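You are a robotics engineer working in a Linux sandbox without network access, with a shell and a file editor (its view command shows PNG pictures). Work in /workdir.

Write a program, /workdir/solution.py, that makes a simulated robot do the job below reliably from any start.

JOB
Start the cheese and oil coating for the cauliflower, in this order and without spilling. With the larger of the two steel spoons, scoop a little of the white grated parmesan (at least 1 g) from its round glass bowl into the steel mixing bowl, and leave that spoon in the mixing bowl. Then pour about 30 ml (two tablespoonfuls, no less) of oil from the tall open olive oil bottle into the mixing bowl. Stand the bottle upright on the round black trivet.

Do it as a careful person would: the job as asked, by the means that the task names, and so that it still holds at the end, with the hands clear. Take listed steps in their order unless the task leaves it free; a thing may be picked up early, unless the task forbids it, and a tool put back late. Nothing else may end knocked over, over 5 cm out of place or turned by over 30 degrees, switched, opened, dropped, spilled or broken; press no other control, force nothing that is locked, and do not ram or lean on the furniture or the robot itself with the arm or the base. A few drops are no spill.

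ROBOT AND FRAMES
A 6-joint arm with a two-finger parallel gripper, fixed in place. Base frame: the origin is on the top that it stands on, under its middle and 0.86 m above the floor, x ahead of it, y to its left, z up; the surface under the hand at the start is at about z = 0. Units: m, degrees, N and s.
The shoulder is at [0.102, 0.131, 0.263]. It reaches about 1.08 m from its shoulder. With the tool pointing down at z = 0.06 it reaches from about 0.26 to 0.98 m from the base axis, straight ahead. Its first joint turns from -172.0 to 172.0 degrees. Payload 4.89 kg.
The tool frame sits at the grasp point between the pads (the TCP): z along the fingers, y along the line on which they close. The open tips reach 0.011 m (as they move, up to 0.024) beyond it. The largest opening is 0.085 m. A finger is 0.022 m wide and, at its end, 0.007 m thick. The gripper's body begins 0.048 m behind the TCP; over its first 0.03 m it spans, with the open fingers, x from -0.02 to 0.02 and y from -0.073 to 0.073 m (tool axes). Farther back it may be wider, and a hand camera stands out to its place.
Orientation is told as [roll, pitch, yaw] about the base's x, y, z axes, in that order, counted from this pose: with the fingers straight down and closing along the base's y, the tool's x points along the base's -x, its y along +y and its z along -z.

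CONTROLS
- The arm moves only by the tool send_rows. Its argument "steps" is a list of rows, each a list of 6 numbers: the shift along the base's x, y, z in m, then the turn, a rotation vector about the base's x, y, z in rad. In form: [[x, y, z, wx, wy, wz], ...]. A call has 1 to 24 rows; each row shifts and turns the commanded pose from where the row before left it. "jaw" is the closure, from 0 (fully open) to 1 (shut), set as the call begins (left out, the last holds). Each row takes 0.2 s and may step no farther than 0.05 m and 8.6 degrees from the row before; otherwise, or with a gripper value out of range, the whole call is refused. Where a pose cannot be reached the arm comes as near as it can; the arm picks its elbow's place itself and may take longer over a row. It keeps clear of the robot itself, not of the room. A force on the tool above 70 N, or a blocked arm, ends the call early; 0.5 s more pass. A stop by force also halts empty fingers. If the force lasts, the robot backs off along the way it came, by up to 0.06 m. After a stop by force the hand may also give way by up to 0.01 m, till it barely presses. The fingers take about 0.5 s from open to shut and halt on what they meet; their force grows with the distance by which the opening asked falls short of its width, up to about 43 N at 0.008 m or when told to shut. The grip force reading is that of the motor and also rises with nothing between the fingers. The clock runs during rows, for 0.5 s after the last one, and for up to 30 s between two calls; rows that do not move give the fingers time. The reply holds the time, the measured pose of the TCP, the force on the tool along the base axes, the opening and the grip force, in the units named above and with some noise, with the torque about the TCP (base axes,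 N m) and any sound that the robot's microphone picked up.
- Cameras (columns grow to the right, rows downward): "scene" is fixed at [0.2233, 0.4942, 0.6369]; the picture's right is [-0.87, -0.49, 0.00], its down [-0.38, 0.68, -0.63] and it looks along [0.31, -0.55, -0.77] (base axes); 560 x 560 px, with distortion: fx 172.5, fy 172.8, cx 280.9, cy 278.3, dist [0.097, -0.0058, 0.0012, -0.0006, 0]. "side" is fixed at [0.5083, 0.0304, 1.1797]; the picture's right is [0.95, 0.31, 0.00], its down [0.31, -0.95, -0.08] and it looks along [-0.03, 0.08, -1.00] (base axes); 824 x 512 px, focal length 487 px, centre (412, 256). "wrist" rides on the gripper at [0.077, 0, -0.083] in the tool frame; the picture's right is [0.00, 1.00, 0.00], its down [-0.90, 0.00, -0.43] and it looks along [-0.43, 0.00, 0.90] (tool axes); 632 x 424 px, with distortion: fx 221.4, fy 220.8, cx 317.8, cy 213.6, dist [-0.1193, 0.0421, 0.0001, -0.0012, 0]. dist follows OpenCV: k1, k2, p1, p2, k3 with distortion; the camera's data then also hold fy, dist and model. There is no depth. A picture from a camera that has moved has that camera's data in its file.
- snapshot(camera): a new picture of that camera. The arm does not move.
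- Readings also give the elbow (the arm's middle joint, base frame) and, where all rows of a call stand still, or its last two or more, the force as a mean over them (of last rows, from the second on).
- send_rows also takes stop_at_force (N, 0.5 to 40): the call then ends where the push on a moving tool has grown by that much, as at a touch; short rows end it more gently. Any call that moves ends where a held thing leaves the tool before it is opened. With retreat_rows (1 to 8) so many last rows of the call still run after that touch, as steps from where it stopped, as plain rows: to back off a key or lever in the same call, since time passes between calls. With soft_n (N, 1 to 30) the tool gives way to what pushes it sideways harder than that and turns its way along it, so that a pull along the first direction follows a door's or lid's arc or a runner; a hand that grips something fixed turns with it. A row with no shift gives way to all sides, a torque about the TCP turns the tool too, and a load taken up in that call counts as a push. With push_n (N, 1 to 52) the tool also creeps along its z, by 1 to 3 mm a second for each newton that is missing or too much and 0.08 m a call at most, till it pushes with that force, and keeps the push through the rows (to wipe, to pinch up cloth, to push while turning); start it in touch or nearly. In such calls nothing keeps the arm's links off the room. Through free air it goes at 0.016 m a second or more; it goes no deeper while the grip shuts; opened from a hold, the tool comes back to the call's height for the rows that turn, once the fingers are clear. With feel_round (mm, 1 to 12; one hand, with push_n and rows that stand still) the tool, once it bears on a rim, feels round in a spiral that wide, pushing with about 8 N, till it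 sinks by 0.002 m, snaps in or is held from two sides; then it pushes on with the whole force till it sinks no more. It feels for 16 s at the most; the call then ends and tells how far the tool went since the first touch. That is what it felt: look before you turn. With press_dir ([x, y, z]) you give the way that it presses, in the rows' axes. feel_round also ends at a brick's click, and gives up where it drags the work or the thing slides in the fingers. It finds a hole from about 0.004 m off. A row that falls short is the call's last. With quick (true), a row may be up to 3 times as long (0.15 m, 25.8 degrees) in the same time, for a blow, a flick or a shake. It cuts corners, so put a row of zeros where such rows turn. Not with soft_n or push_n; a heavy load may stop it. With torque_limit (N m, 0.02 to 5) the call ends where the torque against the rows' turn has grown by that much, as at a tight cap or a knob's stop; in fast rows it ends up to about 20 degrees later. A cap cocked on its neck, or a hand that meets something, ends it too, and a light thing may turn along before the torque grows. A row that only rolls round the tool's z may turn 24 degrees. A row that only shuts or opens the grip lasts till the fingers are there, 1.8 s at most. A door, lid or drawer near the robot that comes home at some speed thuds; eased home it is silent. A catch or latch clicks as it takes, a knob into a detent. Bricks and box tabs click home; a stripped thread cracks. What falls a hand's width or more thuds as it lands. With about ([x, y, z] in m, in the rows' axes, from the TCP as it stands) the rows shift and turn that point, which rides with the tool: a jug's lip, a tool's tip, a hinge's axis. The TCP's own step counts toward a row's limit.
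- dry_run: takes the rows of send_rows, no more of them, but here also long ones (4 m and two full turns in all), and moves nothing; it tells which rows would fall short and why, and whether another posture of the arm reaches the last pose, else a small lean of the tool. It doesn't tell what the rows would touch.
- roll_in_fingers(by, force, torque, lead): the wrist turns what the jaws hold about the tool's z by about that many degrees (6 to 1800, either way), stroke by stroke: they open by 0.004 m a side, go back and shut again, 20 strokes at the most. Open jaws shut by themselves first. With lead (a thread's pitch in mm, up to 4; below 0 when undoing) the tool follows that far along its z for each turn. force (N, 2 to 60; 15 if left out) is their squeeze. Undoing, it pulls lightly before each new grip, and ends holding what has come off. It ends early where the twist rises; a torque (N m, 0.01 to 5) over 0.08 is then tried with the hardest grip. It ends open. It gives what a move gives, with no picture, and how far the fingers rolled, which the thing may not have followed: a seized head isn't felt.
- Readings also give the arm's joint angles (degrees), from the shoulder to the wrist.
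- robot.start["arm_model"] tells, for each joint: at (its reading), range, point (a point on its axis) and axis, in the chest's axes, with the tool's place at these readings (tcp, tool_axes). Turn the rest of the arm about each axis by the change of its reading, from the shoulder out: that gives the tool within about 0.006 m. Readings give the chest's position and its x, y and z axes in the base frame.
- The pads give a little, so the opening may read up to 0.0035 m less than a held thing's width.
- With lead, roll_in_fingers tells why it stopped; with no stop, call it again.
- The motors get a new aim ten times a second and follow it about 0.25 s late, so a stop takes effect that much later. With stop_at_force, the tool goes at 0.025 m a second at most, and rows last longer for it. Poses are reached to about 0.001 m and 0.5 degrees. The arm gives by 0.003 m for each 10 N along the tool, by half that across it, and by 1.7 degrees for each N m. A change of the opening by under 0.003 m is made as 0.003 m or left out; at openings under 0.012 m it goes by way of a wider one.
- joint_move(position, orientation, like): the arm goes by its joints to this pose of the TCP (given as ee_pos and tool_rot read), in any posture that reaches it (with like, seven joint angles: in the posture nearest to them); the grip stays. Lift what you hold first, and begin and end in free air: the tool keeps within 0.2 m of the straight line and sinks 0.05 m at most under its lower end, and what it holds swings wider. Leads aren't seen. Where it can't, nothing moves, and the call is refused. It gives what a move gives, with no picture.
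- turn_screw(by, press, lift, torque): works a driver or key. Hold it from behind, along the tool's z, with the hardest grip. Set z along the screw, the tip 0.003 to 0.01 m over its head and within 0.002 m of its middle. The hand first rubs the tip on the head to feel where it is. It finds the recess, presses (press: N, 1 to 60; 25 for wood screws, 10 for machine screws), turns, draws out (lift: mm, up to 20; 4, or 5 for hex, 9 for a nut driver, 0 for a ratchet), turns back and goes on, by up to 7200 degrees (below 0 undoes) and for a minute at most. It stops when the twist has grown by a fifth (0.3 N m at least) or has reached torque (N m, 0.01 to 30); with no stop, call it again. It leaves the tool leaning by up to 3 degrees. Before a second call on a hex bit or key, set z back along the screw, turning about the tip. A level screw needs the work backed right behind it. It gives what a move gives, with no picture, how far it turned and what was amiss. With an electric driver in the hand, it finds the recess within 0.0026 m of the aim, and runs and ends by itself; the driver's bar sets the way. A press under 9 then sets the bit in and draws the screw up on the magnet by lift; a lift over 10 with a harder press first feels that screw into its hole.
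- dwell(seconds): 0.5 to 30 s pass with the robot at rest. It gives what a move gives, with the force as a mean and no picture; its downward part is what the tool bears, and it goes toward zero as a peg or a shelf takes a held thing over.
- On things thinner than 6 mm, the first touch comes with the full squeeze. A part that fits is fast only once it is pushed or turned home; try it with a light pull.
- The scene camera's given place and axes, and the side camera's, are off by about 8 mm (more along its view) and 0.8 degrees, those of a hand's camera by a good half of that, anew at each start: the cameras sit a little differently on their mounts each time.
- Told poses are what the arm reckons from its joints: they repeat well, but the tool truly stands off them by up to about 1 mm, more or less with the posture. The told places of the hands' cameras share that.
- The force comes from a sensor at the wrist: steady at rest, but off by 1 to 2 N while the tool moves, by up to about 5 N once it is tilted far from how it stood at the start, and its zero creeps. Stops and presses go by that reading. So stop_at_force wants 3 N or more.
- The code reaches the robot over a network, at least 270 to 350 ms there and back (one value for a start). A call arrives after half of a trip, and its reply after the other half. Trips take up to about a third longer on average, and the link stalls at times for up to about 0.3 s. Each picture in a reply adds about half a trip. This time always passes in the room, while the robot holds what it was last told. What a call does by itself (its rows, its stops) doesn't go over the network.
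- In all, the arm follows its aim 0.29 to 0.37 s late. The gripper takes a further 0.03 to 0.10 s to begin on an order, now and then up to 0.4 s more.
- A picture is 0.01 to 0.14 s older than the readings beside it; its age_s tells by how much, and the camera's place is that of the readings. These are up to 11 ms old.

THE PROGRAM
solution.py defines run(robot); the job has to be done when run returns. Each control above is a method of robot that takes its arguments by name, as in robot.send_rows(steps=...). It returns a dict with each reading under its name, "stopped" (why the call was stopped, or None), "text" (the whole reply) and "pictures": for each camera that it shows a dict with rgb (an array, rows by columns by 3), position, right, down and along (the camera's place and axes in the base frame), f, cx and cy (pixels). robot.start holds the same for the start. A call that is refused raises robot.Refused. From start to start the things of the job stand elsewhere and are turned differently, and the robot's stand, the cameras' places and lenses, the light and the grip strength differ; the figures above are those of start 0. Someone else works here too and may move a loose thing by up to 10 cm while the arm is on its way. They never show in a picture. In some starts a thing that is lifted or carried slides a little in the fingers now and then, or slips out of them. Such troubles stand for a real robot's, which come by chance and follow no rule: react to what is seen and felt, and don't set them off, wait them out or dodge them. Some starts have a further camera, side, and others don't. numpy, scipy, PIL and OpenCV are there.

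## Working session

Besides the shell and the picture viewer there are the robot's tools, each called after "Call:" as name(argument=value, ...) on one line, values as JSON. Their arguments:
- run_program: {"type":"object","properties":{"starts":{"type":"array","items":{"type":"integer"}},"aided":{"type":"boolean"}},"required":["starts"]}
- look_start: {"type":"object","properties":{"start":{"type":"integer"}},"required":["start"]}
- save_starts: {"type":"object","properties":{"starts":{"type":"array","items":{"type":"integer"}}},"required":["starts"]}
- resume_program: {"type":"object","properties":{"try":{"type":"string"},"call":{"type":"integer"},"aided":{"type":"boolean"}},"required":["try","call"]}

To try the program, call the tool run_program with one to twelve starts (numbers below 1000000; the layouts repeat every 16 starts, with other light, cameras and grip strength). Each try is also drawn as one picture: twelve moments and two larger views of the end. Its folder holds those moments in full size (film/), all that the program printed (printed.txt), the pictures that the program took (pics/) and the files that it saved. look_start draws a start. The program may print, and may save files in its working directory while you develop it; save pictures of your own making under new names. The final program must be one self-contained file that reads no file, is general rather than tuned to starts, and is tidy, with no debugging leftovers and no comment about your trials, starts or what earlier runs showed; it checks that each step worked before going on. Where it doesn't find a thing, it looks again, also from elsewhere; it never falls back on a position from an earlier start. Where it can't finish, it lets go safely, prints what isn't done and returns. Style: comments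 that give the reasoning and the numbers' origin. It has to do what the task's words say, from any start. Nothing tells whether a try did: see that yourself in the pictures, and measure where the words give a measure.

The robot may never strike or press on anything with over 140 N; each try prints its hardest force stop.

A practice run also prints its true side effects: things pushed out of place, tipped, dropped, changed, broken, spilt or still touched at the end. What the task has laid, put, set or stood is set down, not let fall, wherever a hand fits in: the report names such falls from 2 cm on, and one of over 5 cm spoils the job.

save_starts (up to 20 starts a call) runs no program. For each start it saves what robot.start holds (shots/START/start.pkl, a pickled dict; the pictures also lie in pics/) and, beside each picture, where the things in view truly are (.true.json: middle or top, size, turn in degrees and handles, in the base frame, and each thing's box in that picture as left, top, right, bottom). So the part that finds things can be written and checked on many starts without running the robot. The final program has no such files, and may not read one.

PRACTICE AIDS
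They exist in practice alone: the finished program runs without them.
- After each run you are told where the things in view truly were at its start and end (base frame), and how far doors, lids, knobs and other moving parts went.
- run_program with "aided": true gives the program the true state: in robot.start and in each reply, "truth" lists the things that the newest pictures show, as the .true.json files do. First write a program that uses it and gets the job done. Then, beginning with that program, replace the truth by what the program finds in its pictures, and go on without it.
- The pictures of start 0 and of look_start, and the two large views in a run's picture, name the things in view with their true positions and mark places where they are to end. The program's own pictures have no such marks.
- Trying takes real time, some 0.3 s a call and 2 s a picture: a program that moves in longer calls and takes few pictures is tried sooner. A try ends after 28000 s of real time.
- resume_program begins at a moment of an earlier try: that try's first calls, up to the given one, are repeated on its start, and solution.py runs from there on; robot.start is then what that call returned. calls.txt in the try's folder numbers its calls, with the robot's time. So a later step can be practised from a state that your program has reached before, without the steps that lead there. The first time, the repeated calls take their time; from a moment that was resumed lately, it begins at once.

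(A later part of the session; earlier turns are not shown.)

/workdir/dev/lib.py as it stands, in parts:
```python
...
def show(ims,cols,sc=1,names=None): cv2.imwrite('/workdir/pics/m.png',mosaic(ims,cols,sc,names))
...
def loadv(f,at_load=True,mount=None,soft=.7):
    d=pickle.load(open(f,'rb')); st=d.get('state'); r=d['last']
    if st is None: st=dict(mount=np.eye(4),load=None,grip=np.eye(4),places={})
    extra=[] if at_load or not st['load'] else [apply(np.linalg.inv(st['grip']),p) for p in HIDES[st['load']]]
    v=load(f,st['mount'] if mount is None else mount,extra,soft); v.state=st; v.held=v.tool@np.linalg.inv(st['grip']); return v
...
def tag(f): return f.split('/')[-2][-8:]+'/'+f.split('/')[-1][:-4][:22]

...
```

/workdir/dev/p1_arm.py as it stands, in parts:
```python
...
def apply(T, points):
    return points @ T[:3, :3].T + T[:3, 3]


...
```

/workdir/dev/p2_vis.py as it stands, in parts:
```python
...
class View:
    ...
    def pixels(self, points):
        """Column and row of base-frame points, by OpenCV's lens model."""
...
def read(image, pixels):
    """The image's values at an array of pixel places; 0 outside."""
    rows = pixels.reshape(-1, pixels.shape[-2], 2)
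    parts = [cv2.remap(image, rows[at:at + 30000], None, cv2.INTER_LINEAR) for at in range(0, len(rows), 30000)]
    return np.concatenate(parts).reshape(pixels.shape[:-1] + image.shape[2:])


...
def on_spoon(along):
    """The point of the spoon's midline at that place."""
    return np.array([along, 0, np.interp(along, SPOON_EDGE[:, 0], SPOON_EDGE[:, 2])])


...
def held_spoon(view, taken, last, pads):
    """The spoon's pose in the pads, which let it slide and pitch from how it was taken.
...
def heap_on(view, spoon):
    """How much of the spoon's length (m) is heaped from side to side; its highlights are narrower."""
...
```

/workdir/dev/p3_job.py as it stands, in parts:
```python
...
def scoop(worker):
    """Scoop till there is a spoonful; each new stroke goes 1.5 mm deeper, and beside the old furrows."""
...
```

```bash
cd /workdir/dev; sed -n 370,722p p3_job.py; cat wrap.py
```

```text
def leave_in_bowl(worker):
    """Tip the cheese off the spoon, if that is still to do, and stand the spoon in the mixing bowl."""
    def in_the_way(azimuth):
        """The handle will stand out over the rim, so it should be 0.05 m clear of the work with the bottle."""
        spoon = spoon_at(worker.place('mixing bowl'), azimuth, *LEANING['mixing bowl'])
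        return 0.5 * max(0.05 - clearance(later, spoon_posts(spoon), floor=-1), 0)

    arm, later = worker.arm, space_for_oil(worker)
    azimuth, heap = bring_over(worker, 'mixing bowl', DUMP + LEAVE, in_the_way)
    if 'cheese into the bowl' in worker.todo and heap < 0.7 * SPOONFUL:
        raise Mishap('the cheese is no longer on the spoon')
    path = spoon_path(worker, 'mixing bowl', azimuth, DUMP)
    arm.go(path[:7], speed=0.08, spin=25)
    worker.done('cheese into the bowl')       # it is under the rim now, and stays there with the spoon
    arm.go(path[7:], speed=0.08, spin=25)
    for _ in range(3):
        worker.look()
        if gauge_spoon(worker) < 0.3 * SPOONFUL:
            break
        arm.send([shifted(path[-1], by * UP) for by in (0.02, 0, 0.02, 0, 0.02, 0)])
    arm.go(spoon_path(worker, 'mixing bowl', azimuth, LEAVE), speed=0.04, spin=20)
    worker.let_go(SPOON_OPENING)
    arm.go([shifted(arm.aim, 0.02 * UP - 0.06 * arm.aim[:3, 2])], speed=0.08)
    worker.locate('mixing bowl', arm.aim, DOWNWARD)
    spoon, score = leaning_spoon([worker.view], 'mixing bowl', worker.place('mixing bowl'))
    if score < LEANS:
        raise Mishap('the spoon is not seen in the mixing bowl')
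    worker.places['spoon'] = spoon


def add_cheese(worker):
    # Utensils are laid out where the work is, so the search begins amid bowl, trivet and bottle.
    arm, around = worker.arm, np.mean([worker.place(name) for name in ('mixing bowl', 'trivet', 'bottle')], 0)
    for _ in range(ATTEMPTS):
        try:
            if not worker.load:
                arm.grip(SPOON_OPENING)
                if search_spoon(worker, around) == 'mixing bowl' and 'cheese into the bowl' not in worker.todo:
                    break
                pick_spoon(worker)
            if 'cheese into the bowl' in worker.todo:
                scoop(worker)
            leave_in_bowl(worker)
            break
        except Mishap as mishap:
            print('Trying again:', mishap)
            if worker.still_holds() and 'cheese into the bowl' in worker.todo:
                lay_spoon(worker)
            if not worker.load:
                arm.grip(SPOON_OPENING)
            around = worker.place('spoon')
            arm.go([shifted(arm.aim, max(0.16 - arm.aim[2, 3], 0.02) * UP)], speed=0.08)
    else:
        raise Trouble('the spoon keeps getting away')
    worker.done('spoon left in the bowl')


# ---------------------------------------------------------------- the oil

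# The pads take the bottle at its middle of mass, so that it does not twist in them; they can bear
# it 20 mm off. With the fingers dipped, the wrist clears the mixing bowl.
GRIP_HEIGHT, SLIDE = 0.12, 0.02
FOOT_HEIGHT = 0.135                           # while pouring: the lower knuckle then clears the clutter
SAFE_TILT = 74                                # oil that reaches the shoulder begins to run at 80 degrees
SETTLE = 0.6                                  # s till the oil lies still
WANTED, LEAST = 34.5, 32.0                    # ml: 30, and a margin for the measure's error


def search_bottle(worker):
    """Views from the left, the right and the middle give the bottle's place and how it is turned."""
    for attempt in range(3):
        views, radial = [], azimuth_of(worker.place('bottle') - SHOULDER)
        for aside in (40, -40, 0):
            for share, distance in product((1, 0.75, 0.5, 0.25), (0.43 + 0.05 * attempt, 0.5 + 0.05 * attempt)):
                axes = fingers_level(radial + share * aside, 50 - CAMERA_LEAN)
                sight = cos(50) * heading(radial + share * aside) - sin(50) * UP
                T = pose(worker.place('bottle') + 0.1 * UP - distance * sight - axes @ CAMERA, axes)
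                if worker.room([T]) > 0.025 and worker.route(T):
                    worker.travel(T)
                    views.append(worker.look())
                    break
        bottle, score = find_bottle(views, worker.place('bottle'), SEARCH + 0.06 * attempt) if views else (None, 0)
        if score > FINDERS['bottle'][1]:
            on_trivet = np.linalg.norm(bottle[:3, 3] - worker.place('trivet')) < TRIVET_RADIUS
            worker.places['bottle'] = shifted(bottle, on_trivet * TRIVET_HEIGHT * UP)
            return
    raise Trouble('no upright bottle was found')


def measure_bottle(worker):
    """Measure how the bottle sits in the pads. Tells whether it shows there, and is fit to be carried on."""
    worker.look()
    view = worker.view_of_load(softness=1.2)
    bottle, score = held_bottle(view, worker.held(), worker.grip[:3, 3])
    worker.grip = inverse(bottle) @ view.tool
    return score > STANDS and abs(worker.grip[2, 3] - GRIP_HEIGHT) < SLIDE


def check_bottle(worker):
    if not measure_bottle(worker):
        raise Mishap('the bottle has slid in the fingers')


def bottle_grip(short=0.0, dip=10):
    """The held bottle's x axis is taken along the fingers, as its four faces are alike in shape."""
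    return pose(GRIP_HEIGHT * UP - short * X, fingers_level(0, dip))


def approach(worker, option):
    """The tool's way to the bottle, from 0.15 m off, and on up with it."""
    face, askew, short, dip = option
    grasp = worker.places['bottle'] @ pose(np.zeros(3), turn(UP, face + askew)) @ bottle_grip(short, dip)
    back = -flat(grasp[:3, 2])
    return [shifted(grasp, 0.11 * UP + 0.15 * back), *line(shifted(grasp, 0.03 * UP + 0.085 * back), grasp, 4),
            shifted(grasp, 0.02 * UP), shifted(grasp, 0.11 * UP + 0.03 * back)]


def plan_grip(worker):
    """Which face the hand comes to, how far askew, how far short of the axis it stops, and its dip.

    The last three help at the edge of the arm's reach; the closing pads then turn the bottle square.
    """
    options = [(face, askew, short, dip) for face in (0, 90, 180, 270) for askew in range(-28, 29, 7)
               for short, dip in ((0, 10), (0.012, 10), (0.012, 0))]
    return worker.choose(options, lambda option: approach(worker, option),
                         lambda option: abs(option[1]) / 700 + option[2] - option[3] / 500, without=['bottle'])


def take_bottle(worker):
    arm, option = worker.arm, plan_grip(worker)
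    for stage in (0, 1):                      # it may be moved meanwhile, so the hand looks twice as it nears
        worker.travel(approach(worker, option)[stage])
        bottle, score = fit_bottle([worker.look()], worker.places['bottle'], [0.002, 0.002, 0, 1, 0, 0])
        if score < STANDS:
            raise Mishap('the bottle is no longer where it stood')
        worker.places['bottle'] = bottle
    _, *path, raised, lifted = approach(worker, option)
    arm.go(path, speed=0.06)
    worker.take('bottle', bottle_grip(*option[2:]), 0.055, 0.066)
    arm.go([raised], speed=0.03)
    check_bottle(worker)
    arm.go([lifted], speed=0.08)
    check_bottle(worker)


def holding_bottle(worker, foot, azimuth, roll=0.0):
    """The tool's pose with the bottle's foot there, the fingers along the azimuth, rolled about them."""
    return pose(foot, turn(UP, azimuth) @ turn(X, roll)) @ worker.grip


def tilting(worker, way, tilts):
    """Tool poses that roll the bottle about its foot's height, the mouth staying over the bowl.

    The stream carries on a little, so the mouth stays 10 mm short of the middle.
    """
    azimuth, side, higher = way
    return [holding_bottle(worker, worker.place('mixing bowl') + (FOOT_HEIGHT + higher) * UP
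                           + (BOTTLE_HEIGHT + 0.01) * sin(tilt) * heading(azimuth + 90 * side), azimuth, side * tilt)
            for tilt in tilts]


def plan_pour(worker):
    """The way to tilt: the fingers' azimuth, the side, and how much higher it must be to clear the spoon."""
    radial = azimuth_of(worker.place('mixing bowl') - SHOULDER)
    ways = [(radial + by, side, higher) for by in range(-80, 81, 8) for side in (-1, 1) for higher in (0, 0.04)]
    return worker.choose(ways, lambda way: tilting(worker, way, range(0, 91, 10)),
                         lambda way: 1.5e-4 * abs(way[0] - radial) + 0.7 * way[2], floor=0)


def space_for_oil(worker):
    """Balls round all that taking the bottle and pouring will sweep, planned ahead on a copy of the worker."""
    ahead = copy(worker)
    ahead.arm, ahead.load = copy(worker.arm), None
    ahead.arm.posture, ahead.arm.gap = FLIPPED, FULL_OPENING
    ahead.route = lambda goal, onward: True   # the way there depends on where the arm will then be
    ahead.places = {name: T for name, T in worker.places.items() if name != 'spoon'}
    balls = [np.zeros((1, 4))]
    with suppress(NoRoom):                    # closer looks may still show a way
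        balls.append(ahead.swept(approach(ahead, plan_grip(ahead))))
    ahead.load, ahead.grip = 'bottle', bottle_grip()
    with suppress(NoRoom):
        balls.append(ahead.swept(tilting(ahead, plan_pour(ahead), range(0, 91, 10))))
    return np.vstack(balls)


def come_to_pour(worker):
    """Carry the bottle over the mixing bowl, and return the way to tilt it."""
    before = worker.place('mixing bowl')
    worker.locate('mixing bowl', tilting(worker, plan_pour(worker), [0])[0])
    if np.linalg.norm(worker.place('mixing bowl') - before) > 0.015:      # then the spoon has moved with it
        worker.places['spoon'] = leaning_spoon([worker.view], 'mixing bowl', worker.place('mixing bowl'))[0]
    way = plan_pour(worker)
    worker.travel(tilting(worker, way, [0])[0])
    return way


def gauge_oil(worker, oil, prints=None):
    """The ml in the tilted bottle. Given the prints of an earlier gauging, its error is the same as then."""
    worker.arm.rest(SETTLE)
    if prints is None:
        check_bottle(worker)
    else:
        worker.look()
    view = worker.view_of_load()
    if prints is not None:
        worker.grip = inverse(track_bottle(view, worker.held(), worker.grip[:3, 3], prints)[0]) @ view.tool
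    surface, score = oil_surface(view, worker.held())
    if score < OIL_SHOWS:
        raise Mishap("the oil's surface does not show")
    return oil.volume(worker.held()[2, :3], surface)


def pour_portions(worker, way, oil):
    """Pour in portions and gauge after each, always in one pose, 5 degrees short of where the flow begins."""
    arm = worker.arm
    arm.go(tilting(worker, way, np.linspace(0, SAFE_TILT, 10)), speed=0.15, spin=25)
    start = oil.tilt_for(gauge_oil(worker, oil), 0) - 5
    arm.go(tilting(worker, way, np.linspace(SAFE_TILT, start, 3)), spin=6)
    ready, volume = arm.aim, gauge_oil(worker, oil)
    prints = contour_prints(worker.view_of_load(), worker.held()[None])
    for _ in range(ATTEMPTS):
        if oil.poured >= LEAST or not worker.still_there('mixing bowl'):
            return
        # One call times the flow exactly. Tilting in and out adds 0.5 s to its rows of standing still.
        still = int(np.clip(round((oil.seconds_for(min(WANTED - oil.poured, 20)) - 0.5) / 0.2), 0, 14))
        ramp = [blend(ready, tilting(worker, way, [oil.tilt_for(volume, oil.HEAD)])[0], share) for share in (0.15, 0.4, 0.7, 0.9, 1)]
        expected = oil.portion_in(0.2 * still + 0.5)
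        oil.poured += expected                # this stands if the gauging comes to nothing
        if not arm.send(ramp + ramp[-1:] * still + ramp[-2::-1] + [ready]):
            raise Trouble('the arm did not follow the pour')
        before, volume = volume, gauge_oil(worker, oil, prints)
        oil.mend(before - volume, expected)
        if abs(worker.grip[2, 3] - GRIP_HEIGHT) > SLIDE and oil.poured < LEAST:
            raise Mishap('the bottle has slid in the fingers')


def pour(worker, oil):
    arm = worker.arm
    for _ in range(3):
        way = come_to_pour(worker)
        try:
            pour_portions(worker, way, oil)
        finally:                              # whatever happened, the bottle comes upright
            arm.holding = False
            arm.go(tilting(worker, way, np.linspace(tilt_of(worker.held()), 0, 10)), speed=0.15, spin=25)
            arm.holding = True
        if oil.poured >= LEAST:
            return
    raise Trouble(f'only {oil.poured:.0f} ml of oil ran out')


def set_down(worker, down):
    """Lower the held thing to that tool pose till it bears, then open. Tells whether anything bore it."""
    arm = worker.arm
    if apart(arm.aim, down)[0] > 0.06:
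        worker.travel(shifted(down, 0.08 * UP))
    arm.go([shifted(down, 0.012 * UP)], speed=0.08)
    if arm.follow([shifted(down, -0.008 * UP)], speed=0.012, stop_at_force=5):
        return False
    worker.let_go(FULL_OPENING)
    return True


def back_off(worker):
    """Draw the open fingers away from the bottle."""
    arm = worker.arm
    arm.grip(FULL_OPENING)
    arm.go([shifted(arm.aim, 0.03 * UP - 0.085 * flat(arm.aim[:3, 2]))], speed=0.06)


def set_on_trivet(worker):
    def descent(azimuth):
        down = holding_bottle(worker, worker.place('trivet') + TRIVET_HEIGHT * UP, azimuth)
        return line(shifted(down, 0.08 * UP), down) + [shifted(down, 0.03 * UP - 0.085 * heading(azimuth))]

    def plan():
        radial = azimuth_of(worker.place('trivet') - SHOULDER)
        return descent(worker.choose(radial + np.arange(-50, 51, 10), descent, lambda azimuth: 1e-4 * abs(azimuth - radial),
                                     floor=-1))

    for _ in range(3):
        worker.locate('trivet', plan()[0])
        check_bottle(worker)
        if set_down(worker, plan()[-2]):
            break
        worker.arm.go([shifted(worker.arm.aim, 0.09 * UP)], speed=0.08)
    else:
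        raise Trouble('the bottle does not meet the trivet')
    back_off(worker)
    stands = fit_bottle([worker.look()], worker.places['bottle'], [0.002, 0.002, 0.002, 1, 0, 0])[1] > STANDS
    aim = worker.arm.aim
    worker.locate('trivet', aim, [fingers_level(azimuth_of(aim[:3, 2]), dip) for dip in (10, 25, 40)])
    if not stands or np.linalg.norm(worker.place('bottle') - worker.place('trivet')) > TRIVET_RADIUS - 0.045:
        raise Mishap('the bottle does not stand wholly on the trivet')


def add_oil(worker):
    arm, oil = worker.arm, Oil()
    arm.grip(FULL_OPENING)
    radial = azimuth_of(worker.place('bottle') - SHOULDER)
    worker.travel(pose(0.55 * heading(radial) + 0.45 * UP, fingers_down(radial)))
    arm.change_posture(pose(0.62 * heading(radial) + 0.47 * UP, fingers_level(radial, 20)), FLIPPED)
    for _ in range(ATTEMPTS):
        try:
            if worker.load:                   # it has slid: stand it where it stood, to take it anew
                measure_bottle(worker)
                set_down(worker, worker.homes['bottle'] @ worker.grip)
                back_off(worker)
            search_bottle(worker)
            take_bottle(worker)
            if oil.poured < LEAST:
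                pour(worker, oil)
            worker.done('oil into the bowl')
            set_on_trivet(worker)
            return worker.done('bottle on the trivet')
        except Mishap as mishap:
            print('Trying again:', mishap)
            if not worker.still_holds():
                back_off(worker)
    raise Trouble('the bottle keeps getting away')


def give_up(worker):
    """Put what is held back where it was taken from, or else straight down, and lift the hand clear."""
    arm = worker.arm
    if not worker.still_holds():
        return
    with suppress(Trouble):
        if worker.load == 'spoon':
            lay_spoon(worker)
        else:
            set_down(worker, worker.homes['bottle'] @ worker.grip)
    if worker.load:
        arm.holding = False
        arm.follow([shifted(arm.aim, -arm.aim[2, 3] * UP)], speed=0.025, stop_at_force=4)
        worker.let_go(min(arm.gap + 0.024, FULL_OPENING))
    arm.go([shifted(arm.aim, 0.02 * UP - 0.085 * arm.aim[:3, 2])], speed=0.06)


def run(robot):
    worker = Worker(robot)
    try:
        worker.survey()
        add_cheese(worker)
        add_oil(worker)
    except (Trouble, robot.Refused) as trouble:
        print(f"Stopped: {trouble}. Not done: {', '.join(worker.todo)}.")
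        try:
            give_up(worker)
        except (Trouble, robot.Refused) as trouble:
            print(f'The hand could not be cleared: {trouble}.')


# ---- DEV WRAPPER
import builtins, pickle, sys as _sys, time as _time, warnings, traceback as _tb
warnings.filterwarnings('ignore')
np.set_printoptions(precision=4, suppress=True, linewidth=200)
_L = open('log.txt', 'w'); _T0 = _time.time()
def log(*a): builtins.print(*a, file=_L, flush=True)
def print(*a): log('PRINT', *a); builtins.print(*a)
def _who():
    f = _sys._getframe(2); names = []
    while f: names.append(f.f_code.co_name); f = f.f_back
    return [n for n in names if n not in ('g', 'look', 'send', 'follow', 'go', 'w', 'look_at', '_run_code', 'rest', 'measure_bottle', 'run', '<module>')][:2]
_NAMES = {'mixing bowl': 'small mixing bowl', 'parmesan': 'parmesan bowl', 'trivet': 'trivet', 'bottle': 'olive oil bottle', 'spoon': 'spoon', 'cauliflower': 'cauliflower'}
class _Proxy:
    def __init__(s, r): s._r = r; s.start = r.start; s.Refused = r.Refused; s.n = 0; s.last = r.start; s.truth = {}; s._t(r.start); pickle.dump(dict(r.start, last={a: b for a, b in r.start.items() if a not in ('pictures', 'truth')}), open('v000_start.pkl', 'wb'))
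    def _t(s, rep):
        for t in rep.get('truth', []):
            o = s.truth.get(t['name'])
            if o and t['name'] in ('small mixing bowl', 'parmesan bowl', 'trivet', 'cauliflower') and np.linalg.norm(np.subtract(o['centre'], t['centre'])) > 0.002: log('   !!MOVED', t['name'], o['centre'], t['centre'])
            s.truth[t['name']] = t
    def __getattr__(s, name):
        f = getattr(s._r, name)
        def g(**k):
            s.n += 1; who = _who()
            try: rep = f(**k)
            except s._r.Refused as e:
                log('#%d %s REFUSED %s' % (s.n, name, e)); raise
            s._t(rep)
            if name == 'snapshot':
                d = dict(rep); d['last'] = {a: b for a, b in s.last.items() if a not in ('pictures', 'truth')}
                d['state'] = dict(mount=WORKER.mount.copy(), load=WORKER.load, grip=WORKER.grip.copy(), places=dict(WORKER.places))
                pickle.dump(d, open('v%03d_%s.pkl' % (s.n, '-'.join(who)), 'wb')); log('#%d snap %s' % (s.n, who))
            elif name == 'dry_run':
                if 'would fall short' in rep: log('#%d DRY %s %s' % (s.n, who, rep['text'][:200].replace('\n', ' ')))
            elif 'ee_pos' in rep:
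                s.last = rep
                log('#%d %s %s%s t=%.1f real=%d p=%s q=%s F=%s gap=%s %s %s' % (s.n, who[0], name[:5], len(k['steps']) if 'steps' in k else '', rep['time'], _time.time() - _T0, rep['ee_pos'], [int(x) for x in rep['joint angles']], rep.get('mean force', rep['force']), rep['finger_gap'], rep['stopped'] or '', rep.get('sound', '')))
            return rep
        return g
def _vs(name, T):
    t = PROXY.truth.get(_NAMES[name])
    if not t: return str(T[:3, 3])
    c = apply(T, np.array([0, 0, t['size'][2] / 2]))
    e = Rotation.from_matrix(T[:3, :3]).as_euler('ZYX', degrees=True)
    return '%s err=%s yaw %.0f/%s pitch,roll %.0f,%.0f/%s' % (np.round(T[:3, 3], 3), np.round(1000 * (c - t['centre'])).astype(int), e[0], t.get('yaw'), e[1], e[2], t.get('tilt'))
_depth = [0]
def _spy(f, name, label):
    def w(*a, **k):
        t = _time.process_time(); _depth[0] += 1
        try: r = f(*a, **k)
        finally: _depth[0] -= 1
        if _depth[0] == 0:
            if name is None: log('   ', label, np.round(r, 4))
            else:
                for T, sc in (r[:2] if isinstance(r, list) else [r]): log('   ', label, '%.2f' % sc, _vs(a[1] if name == 'RIM' else name, T), 'cpu %.1f' % (_time.process_time() - t))
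        return r
    return w
for _n in list(FINDERS): FINDERS[_n] = (_spy(FINDERS[_n][0], _n, 'find ' + _n), FINDERS[_n][1])
for _f, _n in (('fit_spoon', 'spoon'), ('fit_bottle', 'bottle'), ('find_bottle', 'bottle'), ('lying_spoons', 'spoon'), ('leaning_spoon', 'spoon'), ('find_cauliflower', 'cauliflower'), ('oil_surface', None), ('held_bottle', 'bottle'), ('track_bottle', 'bottle'), ('heap_on', None), ('calibrate', None), ('held_spoon', 'spoon'), ('spoon_in_space', 'spoon'), ('fit_rim', 'RIM')):
    if _f in globals(): globals()[_f] = _spy(globals()[_f], _n, _f)
_init, _choose = Worker.__init__, Worker.choose
def _init2(s, robot):
    global WORKER
    WORKER = s; _init(s, robot)
def _choose2(s, options, path_of, *a, **r):
    o = _choose(s, options, path_of, *a, **r); log('    choose', o, 'room %.3f' % s.room(path_of(o), **{k: v for k, v in r.items() if k != 'cost'})); return o
Worker.__init__, Worker.choose = _init2, _choose2
_gauge, _mend = gauge_oil, Oil.mend
def gauge_oil(w, oil, prints=None):
    v = _gauge(w, oil, prints); log('    VOLUME %.1f tilt %.2f grip %s' % (v, tilt_of(w.held()), np.round(w.grip[:3, 3] * 1000, 1))); return v
def _mend2(s, m, e):
    _mend(s, m, e); log('    PORTION measured %.1f expected %.1f poured %.1f clinging %.1f' % (m, e, s.poured, s.clinging))
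Oil.mend = _mend2
import os as _os
START = int(_os.getcwd().split('start')[-1].split('/')[0] or 0) if 'start' in _os.getcwd() else 0
#EXTRA
_run = run
def run(robot):
    global PROXY
    PROXY = _Proxy(robot)
    try: _run(PROXY)
    except Exception: log(_tb.format_exc()); raise
    log('mount', WORKER.mount[:3, 3] * 1000)
```

```bash
cd /workdir/dev; ls ../runs | tail -30; cat lg.sh; cat x_drop.py; cat x3.py; grep -n "" ../runs/017_start224/log.txt | cut -c1-150 | sed -n 28,110p
```

```text
015_start215
015_start216
015_start217
015_start218
015_start219
016_start0
017_start220
017_start221
017_start222
017_start223
017_start224
017_start225
017_start226
017_start227
017_start228
017_start229
017_start230
017_start231
018_start232
018_start233
018_start234
018_start235
018_start236
018_start237
018_start238
018_start239
018_start240
018_start241
018_start242
018_start243
#!/bin/bash
# lg.sh RUNDIR [from] [to]: compact log
sed -n "${2:-1},${3:-9999}p" $1/log.txt | sed -E 's/ q=\[[^]]*\]//; s/ real=[0-9]+//; s/ cpu [0-9.]+//; s/send_//; s/pitch,roll/pr/; s/  +/ /g' | grep -vE "^#[0-9]+ (travel|survey) .*gap=[0-9.]+ *$|snap \['survey" | cut -c1-${4:-150}
def inject_drop(where, nth, open_to=0.7, rows=3):
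    """practice only: open the fingers after the nth call made from function `where` while holding"""
    seen = [0]; _send = Arm.send
    def send(s, poses, **o):
        r = _send(s, poses, **o)
        names = []; f = _sys._getframe(1)
        while f: names.append(f.f_code.co_name); f = f.f_back
        if s.holding and all(w in names for w in where.split('+')):
            seen[0] += 1
            if seen[0] == nth:
                log('   >>> INJECTED DROP', where, nth)
                s.robot.send_rows(steps=[[0] * 6] * rows, jaw=open_to); s.note(s.robot.send_rows(steps=[[0] * 6] * 3, jaw=1.0))
                raise Mishap('injected')
        return r
    Arm.send = send
if START >= 241:
    add_cheese = lambda w: None
    _pour, _g2 = pour, gauge_oil
    def pour(w, oil):
        SIZES['real'] = SIZES['mixing bowl']; w.places['real'] = w.places['mixing bowl']; w.places['mixing bowl'] = w.places['trivet']
        w.still_there = lambda n: True
        global come_to_pour
        def come_to_pour(w):
            way = plan_pour(w); w.travel(tilting(w, way, [0])[0]); return way
        try: _pour(w, oil)
        finally:
            w.places['mixing bowl'] = w.places.pop('real'); print('measured', round(oil.poured, 1))
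        raise Trouble('done')
    def series(w, way, oil, tilts, prints=None):
        for t, rest in tilts:
            w.arm.go(tilting(w, way, np.linspace(tilt_of(w.held()), t, 6)), speed=0.15, spin=20)
            if rest: w.arm.rest(rest)
            w.look(); log('    SERIES', t, rest)
    def pour_portions(worker, way, oil):
        arm = worker.arm
        series(worker, way, oil, [(0, 0), (45, 0), (62, 0), (72, 0)])
        onset = oil.tilt_for(gauge_oil(worker, oil), 0); log('onset', onset)
        series(worker, way, oil, [(onset - 6, 0), (onset - 5, 0), (onset - 4, 0), (onset - 3, 0)])
        ready, volume = arm.aim, gauge_oil(worker, oil)
        prints = contour_prints(worker.view_of_load(), worker.held()[None])
        while oil.poured < LEAST:
            still = int(np.clip(round((oil.seconds_for(min(WANTED - oil.poured, 20)) - 0.5) / 0.2), 0, 14))
            ramp = [blend(ready, tilting(worker, way, [oil.tilt_for(volume, oil.HEAD)])[0], share) for share in (0.15, 0.4, 0.7, 0.9, 1)]
            expected = oil.portion_in(0.2 * still + 0.5); oil.poured += expected
            arm.send(ramp + ramp[-1:] * still + ramp[-2::-1] + [ready])
            before, volume = volume, gauge_oil(worker, oil, prints)
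            oil.mend(before - volume, expected)
        series(worker, way, oil, [(onset - 4, 0), (onset - 5, 0), (onset - 6, 0), (72, 0), (72, 1), (72, 4), (62, 0), (62, 2), (45, 0), (45, 2), (0, 0), (0, 2), (45, 0), (62, 0), (72, 0)])
else:
    SCOOP = [[(-.015,.035,55),(-.011,.011,54),(.002,.0065,43),(.017,.007,33),(.027,.012,27),(.034,.021,23),(.040,.033,17),(.041,.047,9),(.036,.062,0),DIVE[0]],
             [(-.015,.035,55),(-.013,.012,56),(-.002,.0065,44),(.012,.006,34),(.024,.009,28),(.032,.016,25),(.036,.025,21),(.038,.04,12),(.036,.056,2),(.03,.066,0),DIVE[0]],
             [(-.015,.035,55),(-.012,.010,55),(-.002,.0045,45),(.012,.0045,38),(.024,.007,33),(.032,.014,28),(.037,.024,22),(.041,.037,13),(.040,.056,0),(.03,.07,-8),DIVE[0]]][START % 3]
    add_oil = lambda w: None
    def scoop(w):
        for trip in range(2):
            azimuth, _ = bring_over(w, 'parmesan', DIVE + SCOOP, lambda a: 0.02 * sum(abs(wrap(a - old, 180)) < 45 for old in FUR)); FUR.append(azimuth)
            w.arm.go(spoon_path(w, 'parmesan', azimuth, DIVE), speed=0.1)
            w.arm.go(spoon_path(w, 'parmesan', azimuth, SCOOP), speed=0.04, spin=13)
            w.look(); log('    YIELD', gauge_spoon(w))
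            SIZES['real'] = SIZES['mixing bowl']; w.places['real'] = w.places['mixing bowl']; w.places['mixing bowl'] = standing(w.homes['spoon'][:3, 3] + (0.06 * trip - 0.03) * Y)
            try:
                az = w.choose(range(0, 360, 10), lambda a: spoon_path(w, 'mixing bowl', a, DUMP), without=['mixing bowl'], floor=-1)
                path = spoon_path(w, 'mixing bowl', az, DUMP); w.travel(path[0]); w.look(); gauge_spoon(w)
                w.arm.go(path, speed=0.08, spin=25)
                for _ in range(3):
                    w.look()
                    if gauge_spoon(w) < 0.004: break
                    w.arm.send([shifted(path[-1], by * UP) for by in (0.02, 0, 0.02, 0, 0.02, 0)])
                w.arm.go(path[::-1]); w.arm.go([shifted(w.arm.aim, 0.07 * Y - 0.03 * UP)]); w.look()
            finally: w.places['mixing bowl'] = w.places.pop('real')
        w.done('cheese into the bowl')
    FUR = []
    def leave_in_bowl(w): pass
28:#33 snap ['search_bottle', 'add_oil']
29:#36 travel send_8 t=58.3 real=111 p=[0.6423, -0.0908, 0.3254] q=[-30, 4, 0, 111, 0, -70, -9] F=[-0.5, 0.5, 1.0] gap=0.0853  
30:#37 snap ['search_bottle', 'add_oil']
31:    find_bottle 1.00 [ 0.868 -0.129  0.   ] err=[ 0 -1  0] yaw -16/-15.0 pitch,roll 0,0/0 cpu 1.9
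32:    choose (0, 0, 0, 10) room 0.040
33:#40 travel send_5 t=63.5 real=123 p=[0.7253, -0.0892, 0.23] q=[-20, 22, 0, 114, 36, -85, 0] F=[-0.1, 0.6, 0.9] gap=0.0853  
34:#41 snap ['take_bottle', 'add_oil']
35:    fit_bottle 0.63 [ 0.866 -0.128  0.   ] err=[-2  0  0] yaw -15/-15.0 pitch,roll 0,0/0 cpu 0.1
36:#43 travel send_5 t=66.5 real=128 p=[0.7847, -0.1062, 0.1499] q=[-20, 37, 0, 105, 42, -84, 0] F=[-0.3, 0.4, 1.3] gap=0.0853  
37:#44 snap ['take_bottle', 'add_oil']
38:    fit_bottle 0.58 [ 0.867 -0.129  0.   ] err=[-1 -1  0] yaw -15/-15.0 pitch,roll 0,0/0 cpu 0.1
39:#45 take_bottle send_10 t=70.0 real=135 p=[0.8671, -0.1291, 0.1201] q=[-20, 48, 0, 89, 37, -85, 0] F=[-0.1, 0.5, 1.1] gap=0.0853  
40:#46 grip send_2 t=71.7 real=138 p=[0.8668, -0.1283, 0.1205] q=[-19, 47, 0, 89, 37, -85, 0] F=[-0.13, 2.55, 1.74] gap=0.0611  
41:#47 take_bottle send_6 t=73.9 real=143 p=[0.8672, -0.1294, 0.1399] q=[-20, 46, 0, 89, 35, -85, -1] F=[-0.4, 0.7, -6.4] gap=0.0611  
42:#48 snap ['check_bottle', 'take_bottle']
43:    held_bottle 0.46 [ 0.866 -0.131  0.018] err=[-1 -1 -1] yaw -11/-15.0 pitch,roll 1,-0/0 cpu 0.8
44:#49 take_bottle send_8 t=77.8 real=153 p=[0.8385, -0.1217, 0.2299] q=[-20, 34, 0, 93, 28, -85, -1] F=[-0.1, 0.5, -6.1] gap=0.0611  
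45:#50 snap ['check_bottle', 'take_bottle']
46:    held_bottle 0.48 [ 0.835 -0.123  0.108] err=[-2 -1 -2] yaw -11/-15.0 pitch,roll 1,-0/0 cpu 0.8
47:    choose (np.float64(32.17272790965612), 1, 0) room 0.028
48:#53 travel send_14 t=83.8 real=168 p=[0.6529, 0.1735, 0.2564] q=[-11, 15, 0, 120, 34, -50, -7] F=[-2.7, 1.2, -6.1] gap=0.0611  
49:#54 pour_portions send_17 t=88.2 real=178 p=[0.5635, 0.3159, 0.1702] q=[5, 24, 0, 130, 57, -55, 70] F=[-2.8, 1.8, -6.0] gap=0.0611  
50:#55 gauge_oil send_10 t=91.2 real=183 p=[0.5637, 0.3158, 0.1704] q=[5, 24, 0, 130, 57, -55, 70] F=[-2.78, 1.77, -5.96] gap=0.0611  
51:#56 snap ['check_bottle', 'gauge_oil']
52:    held_bottle 0.51 [0.503 0.416 0.135] err=[-2  0 -2] yaw 31/30.0 pitch,roll 1,74/74 cpu 0.9
53:    oil_surface [0.048  0.8683]
54:    VOLUME 461.3 tilt 74.12 grip [ -0.1   1.9 122. ]
55:#57 pour_portions send_7 t=95.0 real=204 p=[0.5621, 0.318, 0.1614] q=[4, 26, 0, 130, 61, -53, 75] F=[-3.0, 2.0, -6.1] gap=0.0611  
56:#58 gauge_oil send_10 t=98.0 real=213 p=[0.5621, 0.318, 0.1615] q=[4, 26, 0, 130, 61, -53, 75] F=[-3.08, 2.05, -5.9] gap=0.0611  
57:#59 snap ['check_bottle', 'gauge_oil']
58:    held_bottle 0.53 [0.5   0.42  0.135] err=[-1  0 -2] yaw 32/31.0 pitch,roll -1,78/78 cpu 0.9
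59:    oil_surface [0.0355 0.8115]
60:    VOLUME 441.3 tilt 78.42 grip [ -0.2   1.9 122.1]
61:#60 pour_portions send_20 t=104.5 real=325 p=[0.5616, 0.3184, 0.1613] q=[4, 26, 0, 130, 61, -53, 75] F=[-3.0, 2.3, -6.2] gap=0.0611  
62:#61 gauge_oil send_1 t=105.6 real=340 p=[0.5616, 0.3183, 0.1612] q=[4, 26, 0, 130, 61, -53, 75] F=[-3.03, 2.1, -6.14] gap=0.0611  
63:#62 snap ['gauge_oil', 'gauge_oil']
64:    track_bottle 0.98 [0.5   0.421 0.135] err=[-1  1 -2] yaw 31/31.0 pitch,roll 0,78/78 cpu 0.8
65:    oil_surface [0.0332 0.8423]
66:    VOLUME 418.1 tilt 78.39 grip [ -0.7   1.9 122.1]
67:#63 gauge_oil send_2 t=108.3 real=353 p=[0.5616, 0.3183, 0.1612] q=[4, 26, 0, 130, 61, -53, 75] F=[-3.02, 2.08, -6.15] gap=0.0611  
68:#64 snap ['gauge_oil', 'gauge_oil']
69:    track_bottle 0.98 [0.5   0.42  0.135] err=[-2  1 -2] yaw 31/31.0 pitch,roll -0,78/78 cpu 0.8
70:    oil_surface [0.0332 0.8443]
71:    VOLUME 417.5 tilt 78.39 grip [ -0.6   1.9 122. ]
72:#65 gauge_oil send_3 t=111.1 real=363 p=[0.5616, 0.3183, 0.1612] q=[4, 26, 0, 130, 61, -53, 75] F=[-3.0, 2.07, -6.11] gap=0.0611  
73:#66 snap ['gauge_oil', 'gauge_oil']
74:    track_bottle 0.99 [0.5   0.42  0.135] err=[-2  1 -2] yaw 31/31.0 pitch,roll -0,78/78 cpu 0.7
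75:    oil_surface [0.0332 0.8491]
76:    VOLUME 417.5 tilt 78.39 grip [ -0.4   1.9 122. ]
77:#67 gauge_oil send_10 t=115.3 real=378 p=[0.5616, 0.3183, 0.1612] q=[4, 26, 0, 130, 61, -53, 75] F=[-3.0, 2.08, -6.09] gap=0.0611  
78:#68 snap ['gauge_oil', 'gauge_oil']
79:    track_bottle 0.98 [0.5   0.42  0.135] err=[-2  1 -2] yaw 31/31.0 pitch,roll -0,78/78 cpu 0.7
80:    oil_surface [0.0332 0.8511]
81:    VOLUME 417.7 tilt 78.39 grip [ -0.5   1.9 122. ]
82:    PORTION measured 23.6 expected 19.7 poured 23.6 clinging 40.1
83:#69 pour_portions send_13 t=120.2 real=451 p=[0.5619, 0.3185, 0.1613] q=[4, 26, 0, 130, 61, -53, 75] F=[-3.2, 2.0, -6.0] gap=0.0611  
84:#70 gauge_oil send_1 t=121.3 real=464 p=[0.5618, 0.3185, 0.1611] q=[4, 26, 0, 130, 61, -53, 75] F=[-3.4, 1.94, -5.89] gap=0.0611  
85:#71 snap ['gauge_oil', 'gauge_oil']
86:    track_bottle 0.99 [0.5   0.421 0.135] err=[-2  0 -2] yaw 31/31.0 pitch,roll -1,78/78 cpu 0.7
87:    oil_surface [0.0319 0.7943]
88:    VOLUME 406.2 tilt 78.44 grip [ -0.2   1.9 122. ]
89:#72 gauge_oil send_2 t=123.9 real=476 p=[0.5618, 0.3185, 0.1611] q=[4, 26, 0, 130, 61, -53, 75] F=[-3.39, 1.97, -5.92] gap=0.0611  
90:#73 snap ['gauge_oil', 'gauge_oil']
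91:    track_bottle 0.99 [0.501 0.421 0.135] err=[-2  0 -2] yaw 31/31.0 pitch,roll -1,78/78 cpu 0.7
92:    oil_surface [0.0319 0.7967]
93:    VOLUME 406.2 tilt 78.44 grip [ -0.4   1.9 122.1]
94:#74 gauge_oil send_3 t=126.7 real=487 p=[0.5618, 0.3185, 0.1611] q=[4, 26, 0, 130, 61, -53, 75] F=[-3.4, 1.96, -5.9] gap=0.0611  
95:#75 snap ['gauge_oil', 'gauge_oil']
96:    track_bottle 0.99 [0.5   0.421 0.135] err=[-2  0 -2] yaw 31/31.0 pitch,roll -1,78/78 cpu 0.7
97:    oil_surface [0.0319 0.7896]
98:    VOLUME 406.0 tilt 78.44 grip [ -0.3   1.9 122. ]
99:#76 gauge_oil send_10 t=130.9 real=504 p=[0.5618, 0.3185, 0.1611] q=[4, 26, 0, 130, 61, -53, 75] F=[-3.37, 1.95, -5.91] gap=0.0611  
100:#77 snap ['gauge_oil', 'gauge_oil']
101:    track_bottle 0.99 [0.5   0.421 0.135] err=[-2  0 -2] yaw 31/31.0 pitch,roll -1,78/78 cpu 0.7
102:    oil_surface [0.0319 0.7935]
103:    VOLUME 406.2 tilt 78.44 grip [ -0.4   1.9 122.1]
104:    PORTION measured 11.5 expected 10.2 poured 35.1 clinging 36.7
105:#78 pour send_18 t=136.8 real=562 p=[0.6524, 0.1736, 0.2561] q=[-11, 15, 0, 119, 30, -50, -8] F=[-2.9, 1.8, -5.8] gap=0.0611  
106:PRINT measured 35.1
107:    choose 26.172727909656114 room 0.085
108:#81 travel send_15 t=141.6 real=577 p=[0.4204, 0.4216, 0.2466] q=[53, 18, 0, 116, 30, -134, 10] F=[-0.9, 1.1, -5.6] gap=0.0611  
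109:#82 snap ['locate', 'set_on_trivet']
110:    find trivet 0.53 [0.649 0.167 0.   ] err=[-1 -4  0] yaw 0/-89.0 pitch,roll 0,0/0 cpu 0.0
```

```bash
cd /workdir/dev; ./lg.sh ../runs/018_start234 1 120 130 | sed -n 8,75p
```

```text
#23 grip 2 t=42.7 p=[0.1713, -0.4694, 0.4298] F=[0.07, 0.07, 1.43] gap=0.0239 
#26 snap ['search_spoon', 'add_cheese']
 lying_spoons 0.64 [ 0.451 -0.519 0. ] err=[0 1 0] yaw 19/20.0 pr 0,0/0
 lying_spoons 0.62 [ 0.696 -0.716 0. ] err=[ 245 -196 0] yaw 135/20.0 pr 0,0/0
#29 snap ['search_spoon', 'add_cheese']
#32 snap ['search_spoon', 'add_cheese']
 spoon_in_space 0.44 [ 0.452 -0.52 0. ] err=[1 0 0] yaw 19/20.0 pr 0,0/0
 choose 0 room 0.154
#36 snap ['pick_spoon', 'add_cheese']
 fit_spoon 0.45 [ 0.453 -0.522 0. ] err=[ 2 -2 0] yaw 20/20.0 pr 0,0/0
#37 pick_spoon 6 t=63.8 p=[0.4399, -0.5264, 0.0434] F=[-0.7, 0.5, 0.5] gap=0.0239 
#38 pick_spoon 6 t=66.1 p=[0.4399, -0.5264, 0.0261] F=[-0.2, 0.8, 0.7] gap=0.0239 
#39 grip 2 t=67.8 p=[0.4399, -0.5264, 0.0262] F=[-0.47, 0.74, 0.95] gap=0.0088 
#40 pick_spoon 9 t=70.6 p=[0.4398, -0.5258, 0.1263] F=[-0.8, 0.2, -0.9] gap=0.0088 
#41 snap ['pick_spoon', 'add_cheese']
 held_spoon 0.56 [ 0.453 -0.521 0.1 ] err=[1 0 0] yaw 19/21.0 pr 1,0/2
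 heap_on 0.0
 choose 70 room 0.023
#45 snap ['locate', 'bring_over']
 find parmesan 0.35 [0.377 0.104 0. ] err=[0 1 0] yaw 0/-45.0 pr 0,0/0
 held_spoon 0.54 [0.295 0.003 0.129] err=[0 2 0] yaw 131/131.0 pr 1,0/2
 heap_on 0.0
 find_cauliflower 0.35 [0.32 0.122 0. ] err=[ 58 -76 1] yaw 0/-45.0 pr 0,0/0
 choose 70 room 0.021
#49 snap ['bring_over', 'scoop']
 held_spoon 0.56 [0.352 0.035 0.086] err=[1 1 0] yaw 70/70.0 pr 0,-0/2
 heap_on 0.0
 fit_rim 0.59 [0.377 0.103 0. ] err=[0 0 0] yaw 0/-45.0 pr 0,0/0
#50 scoop 11 t=88.2 p=[0.3539, 0.0402, 0.1309] F=[0.3, -0.9, 1.5] gap=0.0088 
#51 scoop 17 t=92.6 p=[0.3556, 0.0449, 0.0738] F=[0.6, -0.6, 0.7] gap=0.0088 
#52 scoop 17 t=97.0 p=[0.3465, 0.0206, 0.1117] F=[0.2, 0.1, -0.2] gap=0.0088 
#53 snap ['scoop', 'add_cheese']
 held_spoon 0.40 [0.351 0.034 0.085] err=[ 0 1 -1] yaw 69/71.0 pr 0,0/3
 heap_on 0.021
 YIELD 0.021
 choose 0 room 0.036
#57 snap ['scoop', 'add_cheese']
 held_spoon 0.39 [ 0.382 -0.552 0.111] err=[ 0 -1 0] yaw 1/1.0 pr 1,-0/2
 heap_on 0.018
#58 scoop 20 t=110.4 p=[0.4136, -0.5511, 0.1736] F=[0.6, -1.2, -3.2] gap=0.0088 
#59 snap ['scoop', 'add_cheese']
 held_spoon 0.61 [ 0.391 -0.551 0.154] err=[ 0 0 -1] yaw 5/6.0 pr 79,5/79
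 heap_on 0.0
#60 scoop 14 t=115.1 p=[0.3689, -0.5511, 0.1373] F=[0.6, 0.2, -0.6] gap=0.0088 
#61 scoop 4 t=116.9 p=[0.3693, -0.481, 0.1074] F=[-0.8, -0.2, 0.2] gap=0.0088 
#62 snap ['scoop', 'add_cheese']
 choose 70 room 0.022
#66 snap ['locate', 'bring_over']
 find parmesan 0.32 [0.378 0.104 0. ] err=[1 1 0] yaw 0/-45.0 pr 0,0/0
 held_spoon 0.54 [ 0.295 -0. 0.129] err=[ 1 2 -1] yaw 130/130.0 pr 1,-0/2
 heap_on 0.0
 find_cauliflower 0.35 [0.323 0.117 0. ] err=[ 61 -81 1] yaw 0/-45.0 pr 0,0/0
 choose 70 room 0.020
#70 snap ['bring_over', 'scoop']
 held_spoon 0.55 [0.353 0.035 0.087] err=[2 0 0] yaw 70/70.0 pr 0,-0/3
 heap_on 0.0
 fit_rim 0.58 [0.378 0.104 0. ] err=[1 1 0] yaw 0/-45.0 pr 0,0/0
#71 scoop 11 t=133.8 p=[0.355, 0.0404, 0.1315] F=[0.4, -1.3, 1.6] gap=0.0088 
#72 scoop 17 t=138.2 p=[0.3565, 0.045, 0.0745] F=[0.7, -0.9, 0.3] gap=0.0088 
#73 scoop 17 t=142.8 p=[0.3478, 0.0203, 0.113] F=[-0.1, 0.7, -0.2] gap=0.0088 
#74 snap ['scoop', 'add_cheese']
 held_spoon 0.54 [0.353 0.034 0.087] err=[1 1 0] yaw 69/70.0 pr -0,0/4
 heap_on 0.0
 YIELD 0.0
 choose 350 room 0.061
#78 snap ['scoop', 'add_cheese']
 held_spoon 0.52 [ 0.386 -0.479 0.111] err=[2 0 0] yaw -9/-9.0 pr -0,0/3
 heap_on 0.0
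```

```bash
cd /workdir/dev; cat lib.py; cat t34.py; ls ../runs/018_start234/*.pkl | xargs -n1 basename | tr '\n' ' '
```

```text
import pickle,glob,sys,time,warnings,os
warnings.filterwarnings('ignore')
exec(open('/workdir/dev/p1_arm.py').read()+open('/workdir/dev/p2_vis.py').read())
np.set_printoptions(precision=4, suppress=True, linewidth=200)
sys.path.insert(0,'/workdir/dev'); from mos import mosaic
def tool_of(r): return pose(r['ee_pos'],Rotation.from_euler('xyz', r['tool_rot'], degrees=True).as_matrix() @ TOOL_AT_ZERO)
def load(f,mount,extra=(),soft=.7):
    d=pickle.load(open(f,'rb')); r=d['last']
    v=View(d['pictures']['wrist'],mount,tool_of(r),hand_parts(r['finger_gap'])+list(extra),soft); v.truth={t['name']:t for t in d.get('truth',[])}; v.file=f; v.last=r
    return v
def views(d,tag,mount): return [load(f,mount) for f in sorted(glob.glob(d+'/v*_'+tag+'.pkl'))]
def truth(vs):
    t={}
    for v in vs: t.update(v.truth)
    return t
DIRS=sorted(glob.glob('/workdir/runs/01[23]_start*'))
def mount_of(d):
    f=d+'/mount.npy'
    if not os.path.exists(f):
        m=np.eye(4); calibrate(views(d,'survey',m),m); np.save(f,m)
    return np.load(f)
def bgr(v): return v.rgb[:,:,::-1].astype(np.uint8).copy()
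def show(ims,cols,sc=1,names=None): cv2.imwrite('/workdir/pics/m.png',mosaic(ims,cols,sc,names))
def dots(im,px,col=(0,0,255),sc=1):
    for p in px.reshape(-1,2): cv2.circle(im,(int((p[0]+.5)*sc*16-8),int((p[1]+.5)*sc*16-8)),12,col,-1,cv2.LINE_AA,4)
    return im
def loadv(f,at_load=True,mount=None,soft=.7):
    d=pickle.load(open(f,'rb')); st=d.get('state'); r=d['last']
    if st is None: st=dict(mount=np.eye(4),load=None,grip=np.eye(4),places={})
    extra=[] if at_load or not st['load'] else [apply(np.linalg.inv(st['grip']),p) for p in HIDES[st['load']]]
    v=load(f,st['mount'] if mount is None else mount,extra,soft); v.state=st; v.held=v.tool@np.linalg.inv(st['grip']); return v
def files(pat): return sorted(glob.glob('/workdir/runs/'+pat))
def crop(v,x0,x1,y0,y1,sc,marks=()):
    im=cv2.resize(bgr(v)[y0:y1,x0:x1],None,fx=sc,fy=sc,interpolation=cv2.INTER_CUBIC)
    for px,col in marks: dots(im,px-[x0,y0],col,sc)
    return im
def tag(f): return f.split('/')[-2][-8:]+'/'+f.split('/')[-1][:-4][:22]

def serr(T,v,name='spoon'):
    t=v.truth.get(name)
    if not t: return '-'
    e=Rotation.from_matrix(T[:3,:3]).as_euler('ZYX',degrees=True)
    return 'err%s ypr %.0f,%.0f,%.0f/%s,%s'%(np.round(1e3*(apply(T,np.array([0,0,t['size'][2]/2 if name!='spoon' else .009]))-t['centre'])).astype(int),*e,t.get('yaw'),t.get('tilt'))
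from lib import *
ims=[];N=[]
for s in (234,237,240,232,235,238,233,236,239):
  L=open('/workdir/runs/018_start%d/log.txt'%s).read().split('\n')
  for i,l in enumerate(L):
    if 'YIELD' in l:
        n=int(L[i-3].split()[0][1:]); f=files('018_start%d/v%03d*'%(s,n))[0]
        v=loadv(f,soft=1.2); T,sc=held_spoon(v,v.held,v.held,on_spoon(-.012)); h=heap_on(v,T)
        ims.append(crop(v,215,420,0,180,1.5,[(v.pixels(apply(T,SPOON_FRONT[::3,0])[None]),(0,0,255))])); N.append(tag(f)[5:13]+' %d'%(1000*h))
show(ims,6,1,N)
v000_start.pkl v001___init__-_init2.pkl v003_survey-_run_module_as_main.pkl v007_survey-_run_module_as_main.pkl v010_survey-_run_module_as_main.pkl v013_survey-_run_module_as_main.pkl v016_survey-_run_module_as_main.pkl v019_survey-_run_module_as_main.pkl v022_survey-_run_module_as_main.pkl v026_search_spoon-add_cheese.pkl v029_search_spoon-add_cheese.pkl v032_search_spoon-add_cheese.pkl v036_pick_spoon-add_cheese.pkl v041_pick_spoon-add_cheese.pkl v045_locate-bring_over.pkl v049_bring_over-scoop.pkl v053_scoop-add_cheese.pkl v057_scoop-add_cheese.pkl v059_scoop-add_cheese.pkl v062_scoop-add_cheese.pkl v066_locate-bring_over.pkl v070_bring_over-scoop.pkl v074_scoop-add_cheese.pkl v078_scoop-add_cheese.pkl v080_scoop-add_cheese.pkl v083_scoop-add_cheese.pkl 
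```

```bash
cd /workdir/dev; cat > t40.py <<'E'
from lib import *
# top-down rectified spoon bowls: before scoop | after scoop | at dump start
def rect(v,T):
    g=np.stack(np.meshgrid(np.arange(.03,.1,.0004),np.arange(-.024,.024,.0004),indexing='ij'),-1)
    P=np.concatenate([g,np.full(g.shape[:2]+(1,),.016)],-1)[::-1,::-1]
    return read(v.rgb,v.pixels(apply(T,P)))[:,:,::-1].astype(np.uint8).copy()
out=[]
for d in sorted(glob.glob('/workdir/runs/018_start2[34]*'))[:9]:
  fs=sorted(glob.glob(d+'/v*.pkl'))
  for i,f in enumerate(fs):
    if f.endswith('bring_over-scoop.pkl') and i+2<len(fs) and 'scoop-add' in fs[i+1] and 'scoop-add' in fs[i+2]:
        tri=[]
        for g in fs[i:i+3]:
            v=loadv(g,soft=1.2); T,sc=held_spoon(v,v.held,v.held,on_spoon(-.012)); tri.append((v,T,heap_on(v,T)))
        out.append((tag(f)[5:13],[rect(v,T) for v,T,h in tri],[h for _,_,h in tri],[np.percentile(v.rgb.min(2),99.5) for v,_,_ in tri]))
pickle.dump(out,open('/tmp/heaps.pkl','wb'))
show([np.hstack(o[1]) for o in out],4,1,[o[0]+' '+' '.join('%d'%(1e3*h) for h in o[2]) for o in out])
E
python3 t40.py
```

```text
(no output)
```

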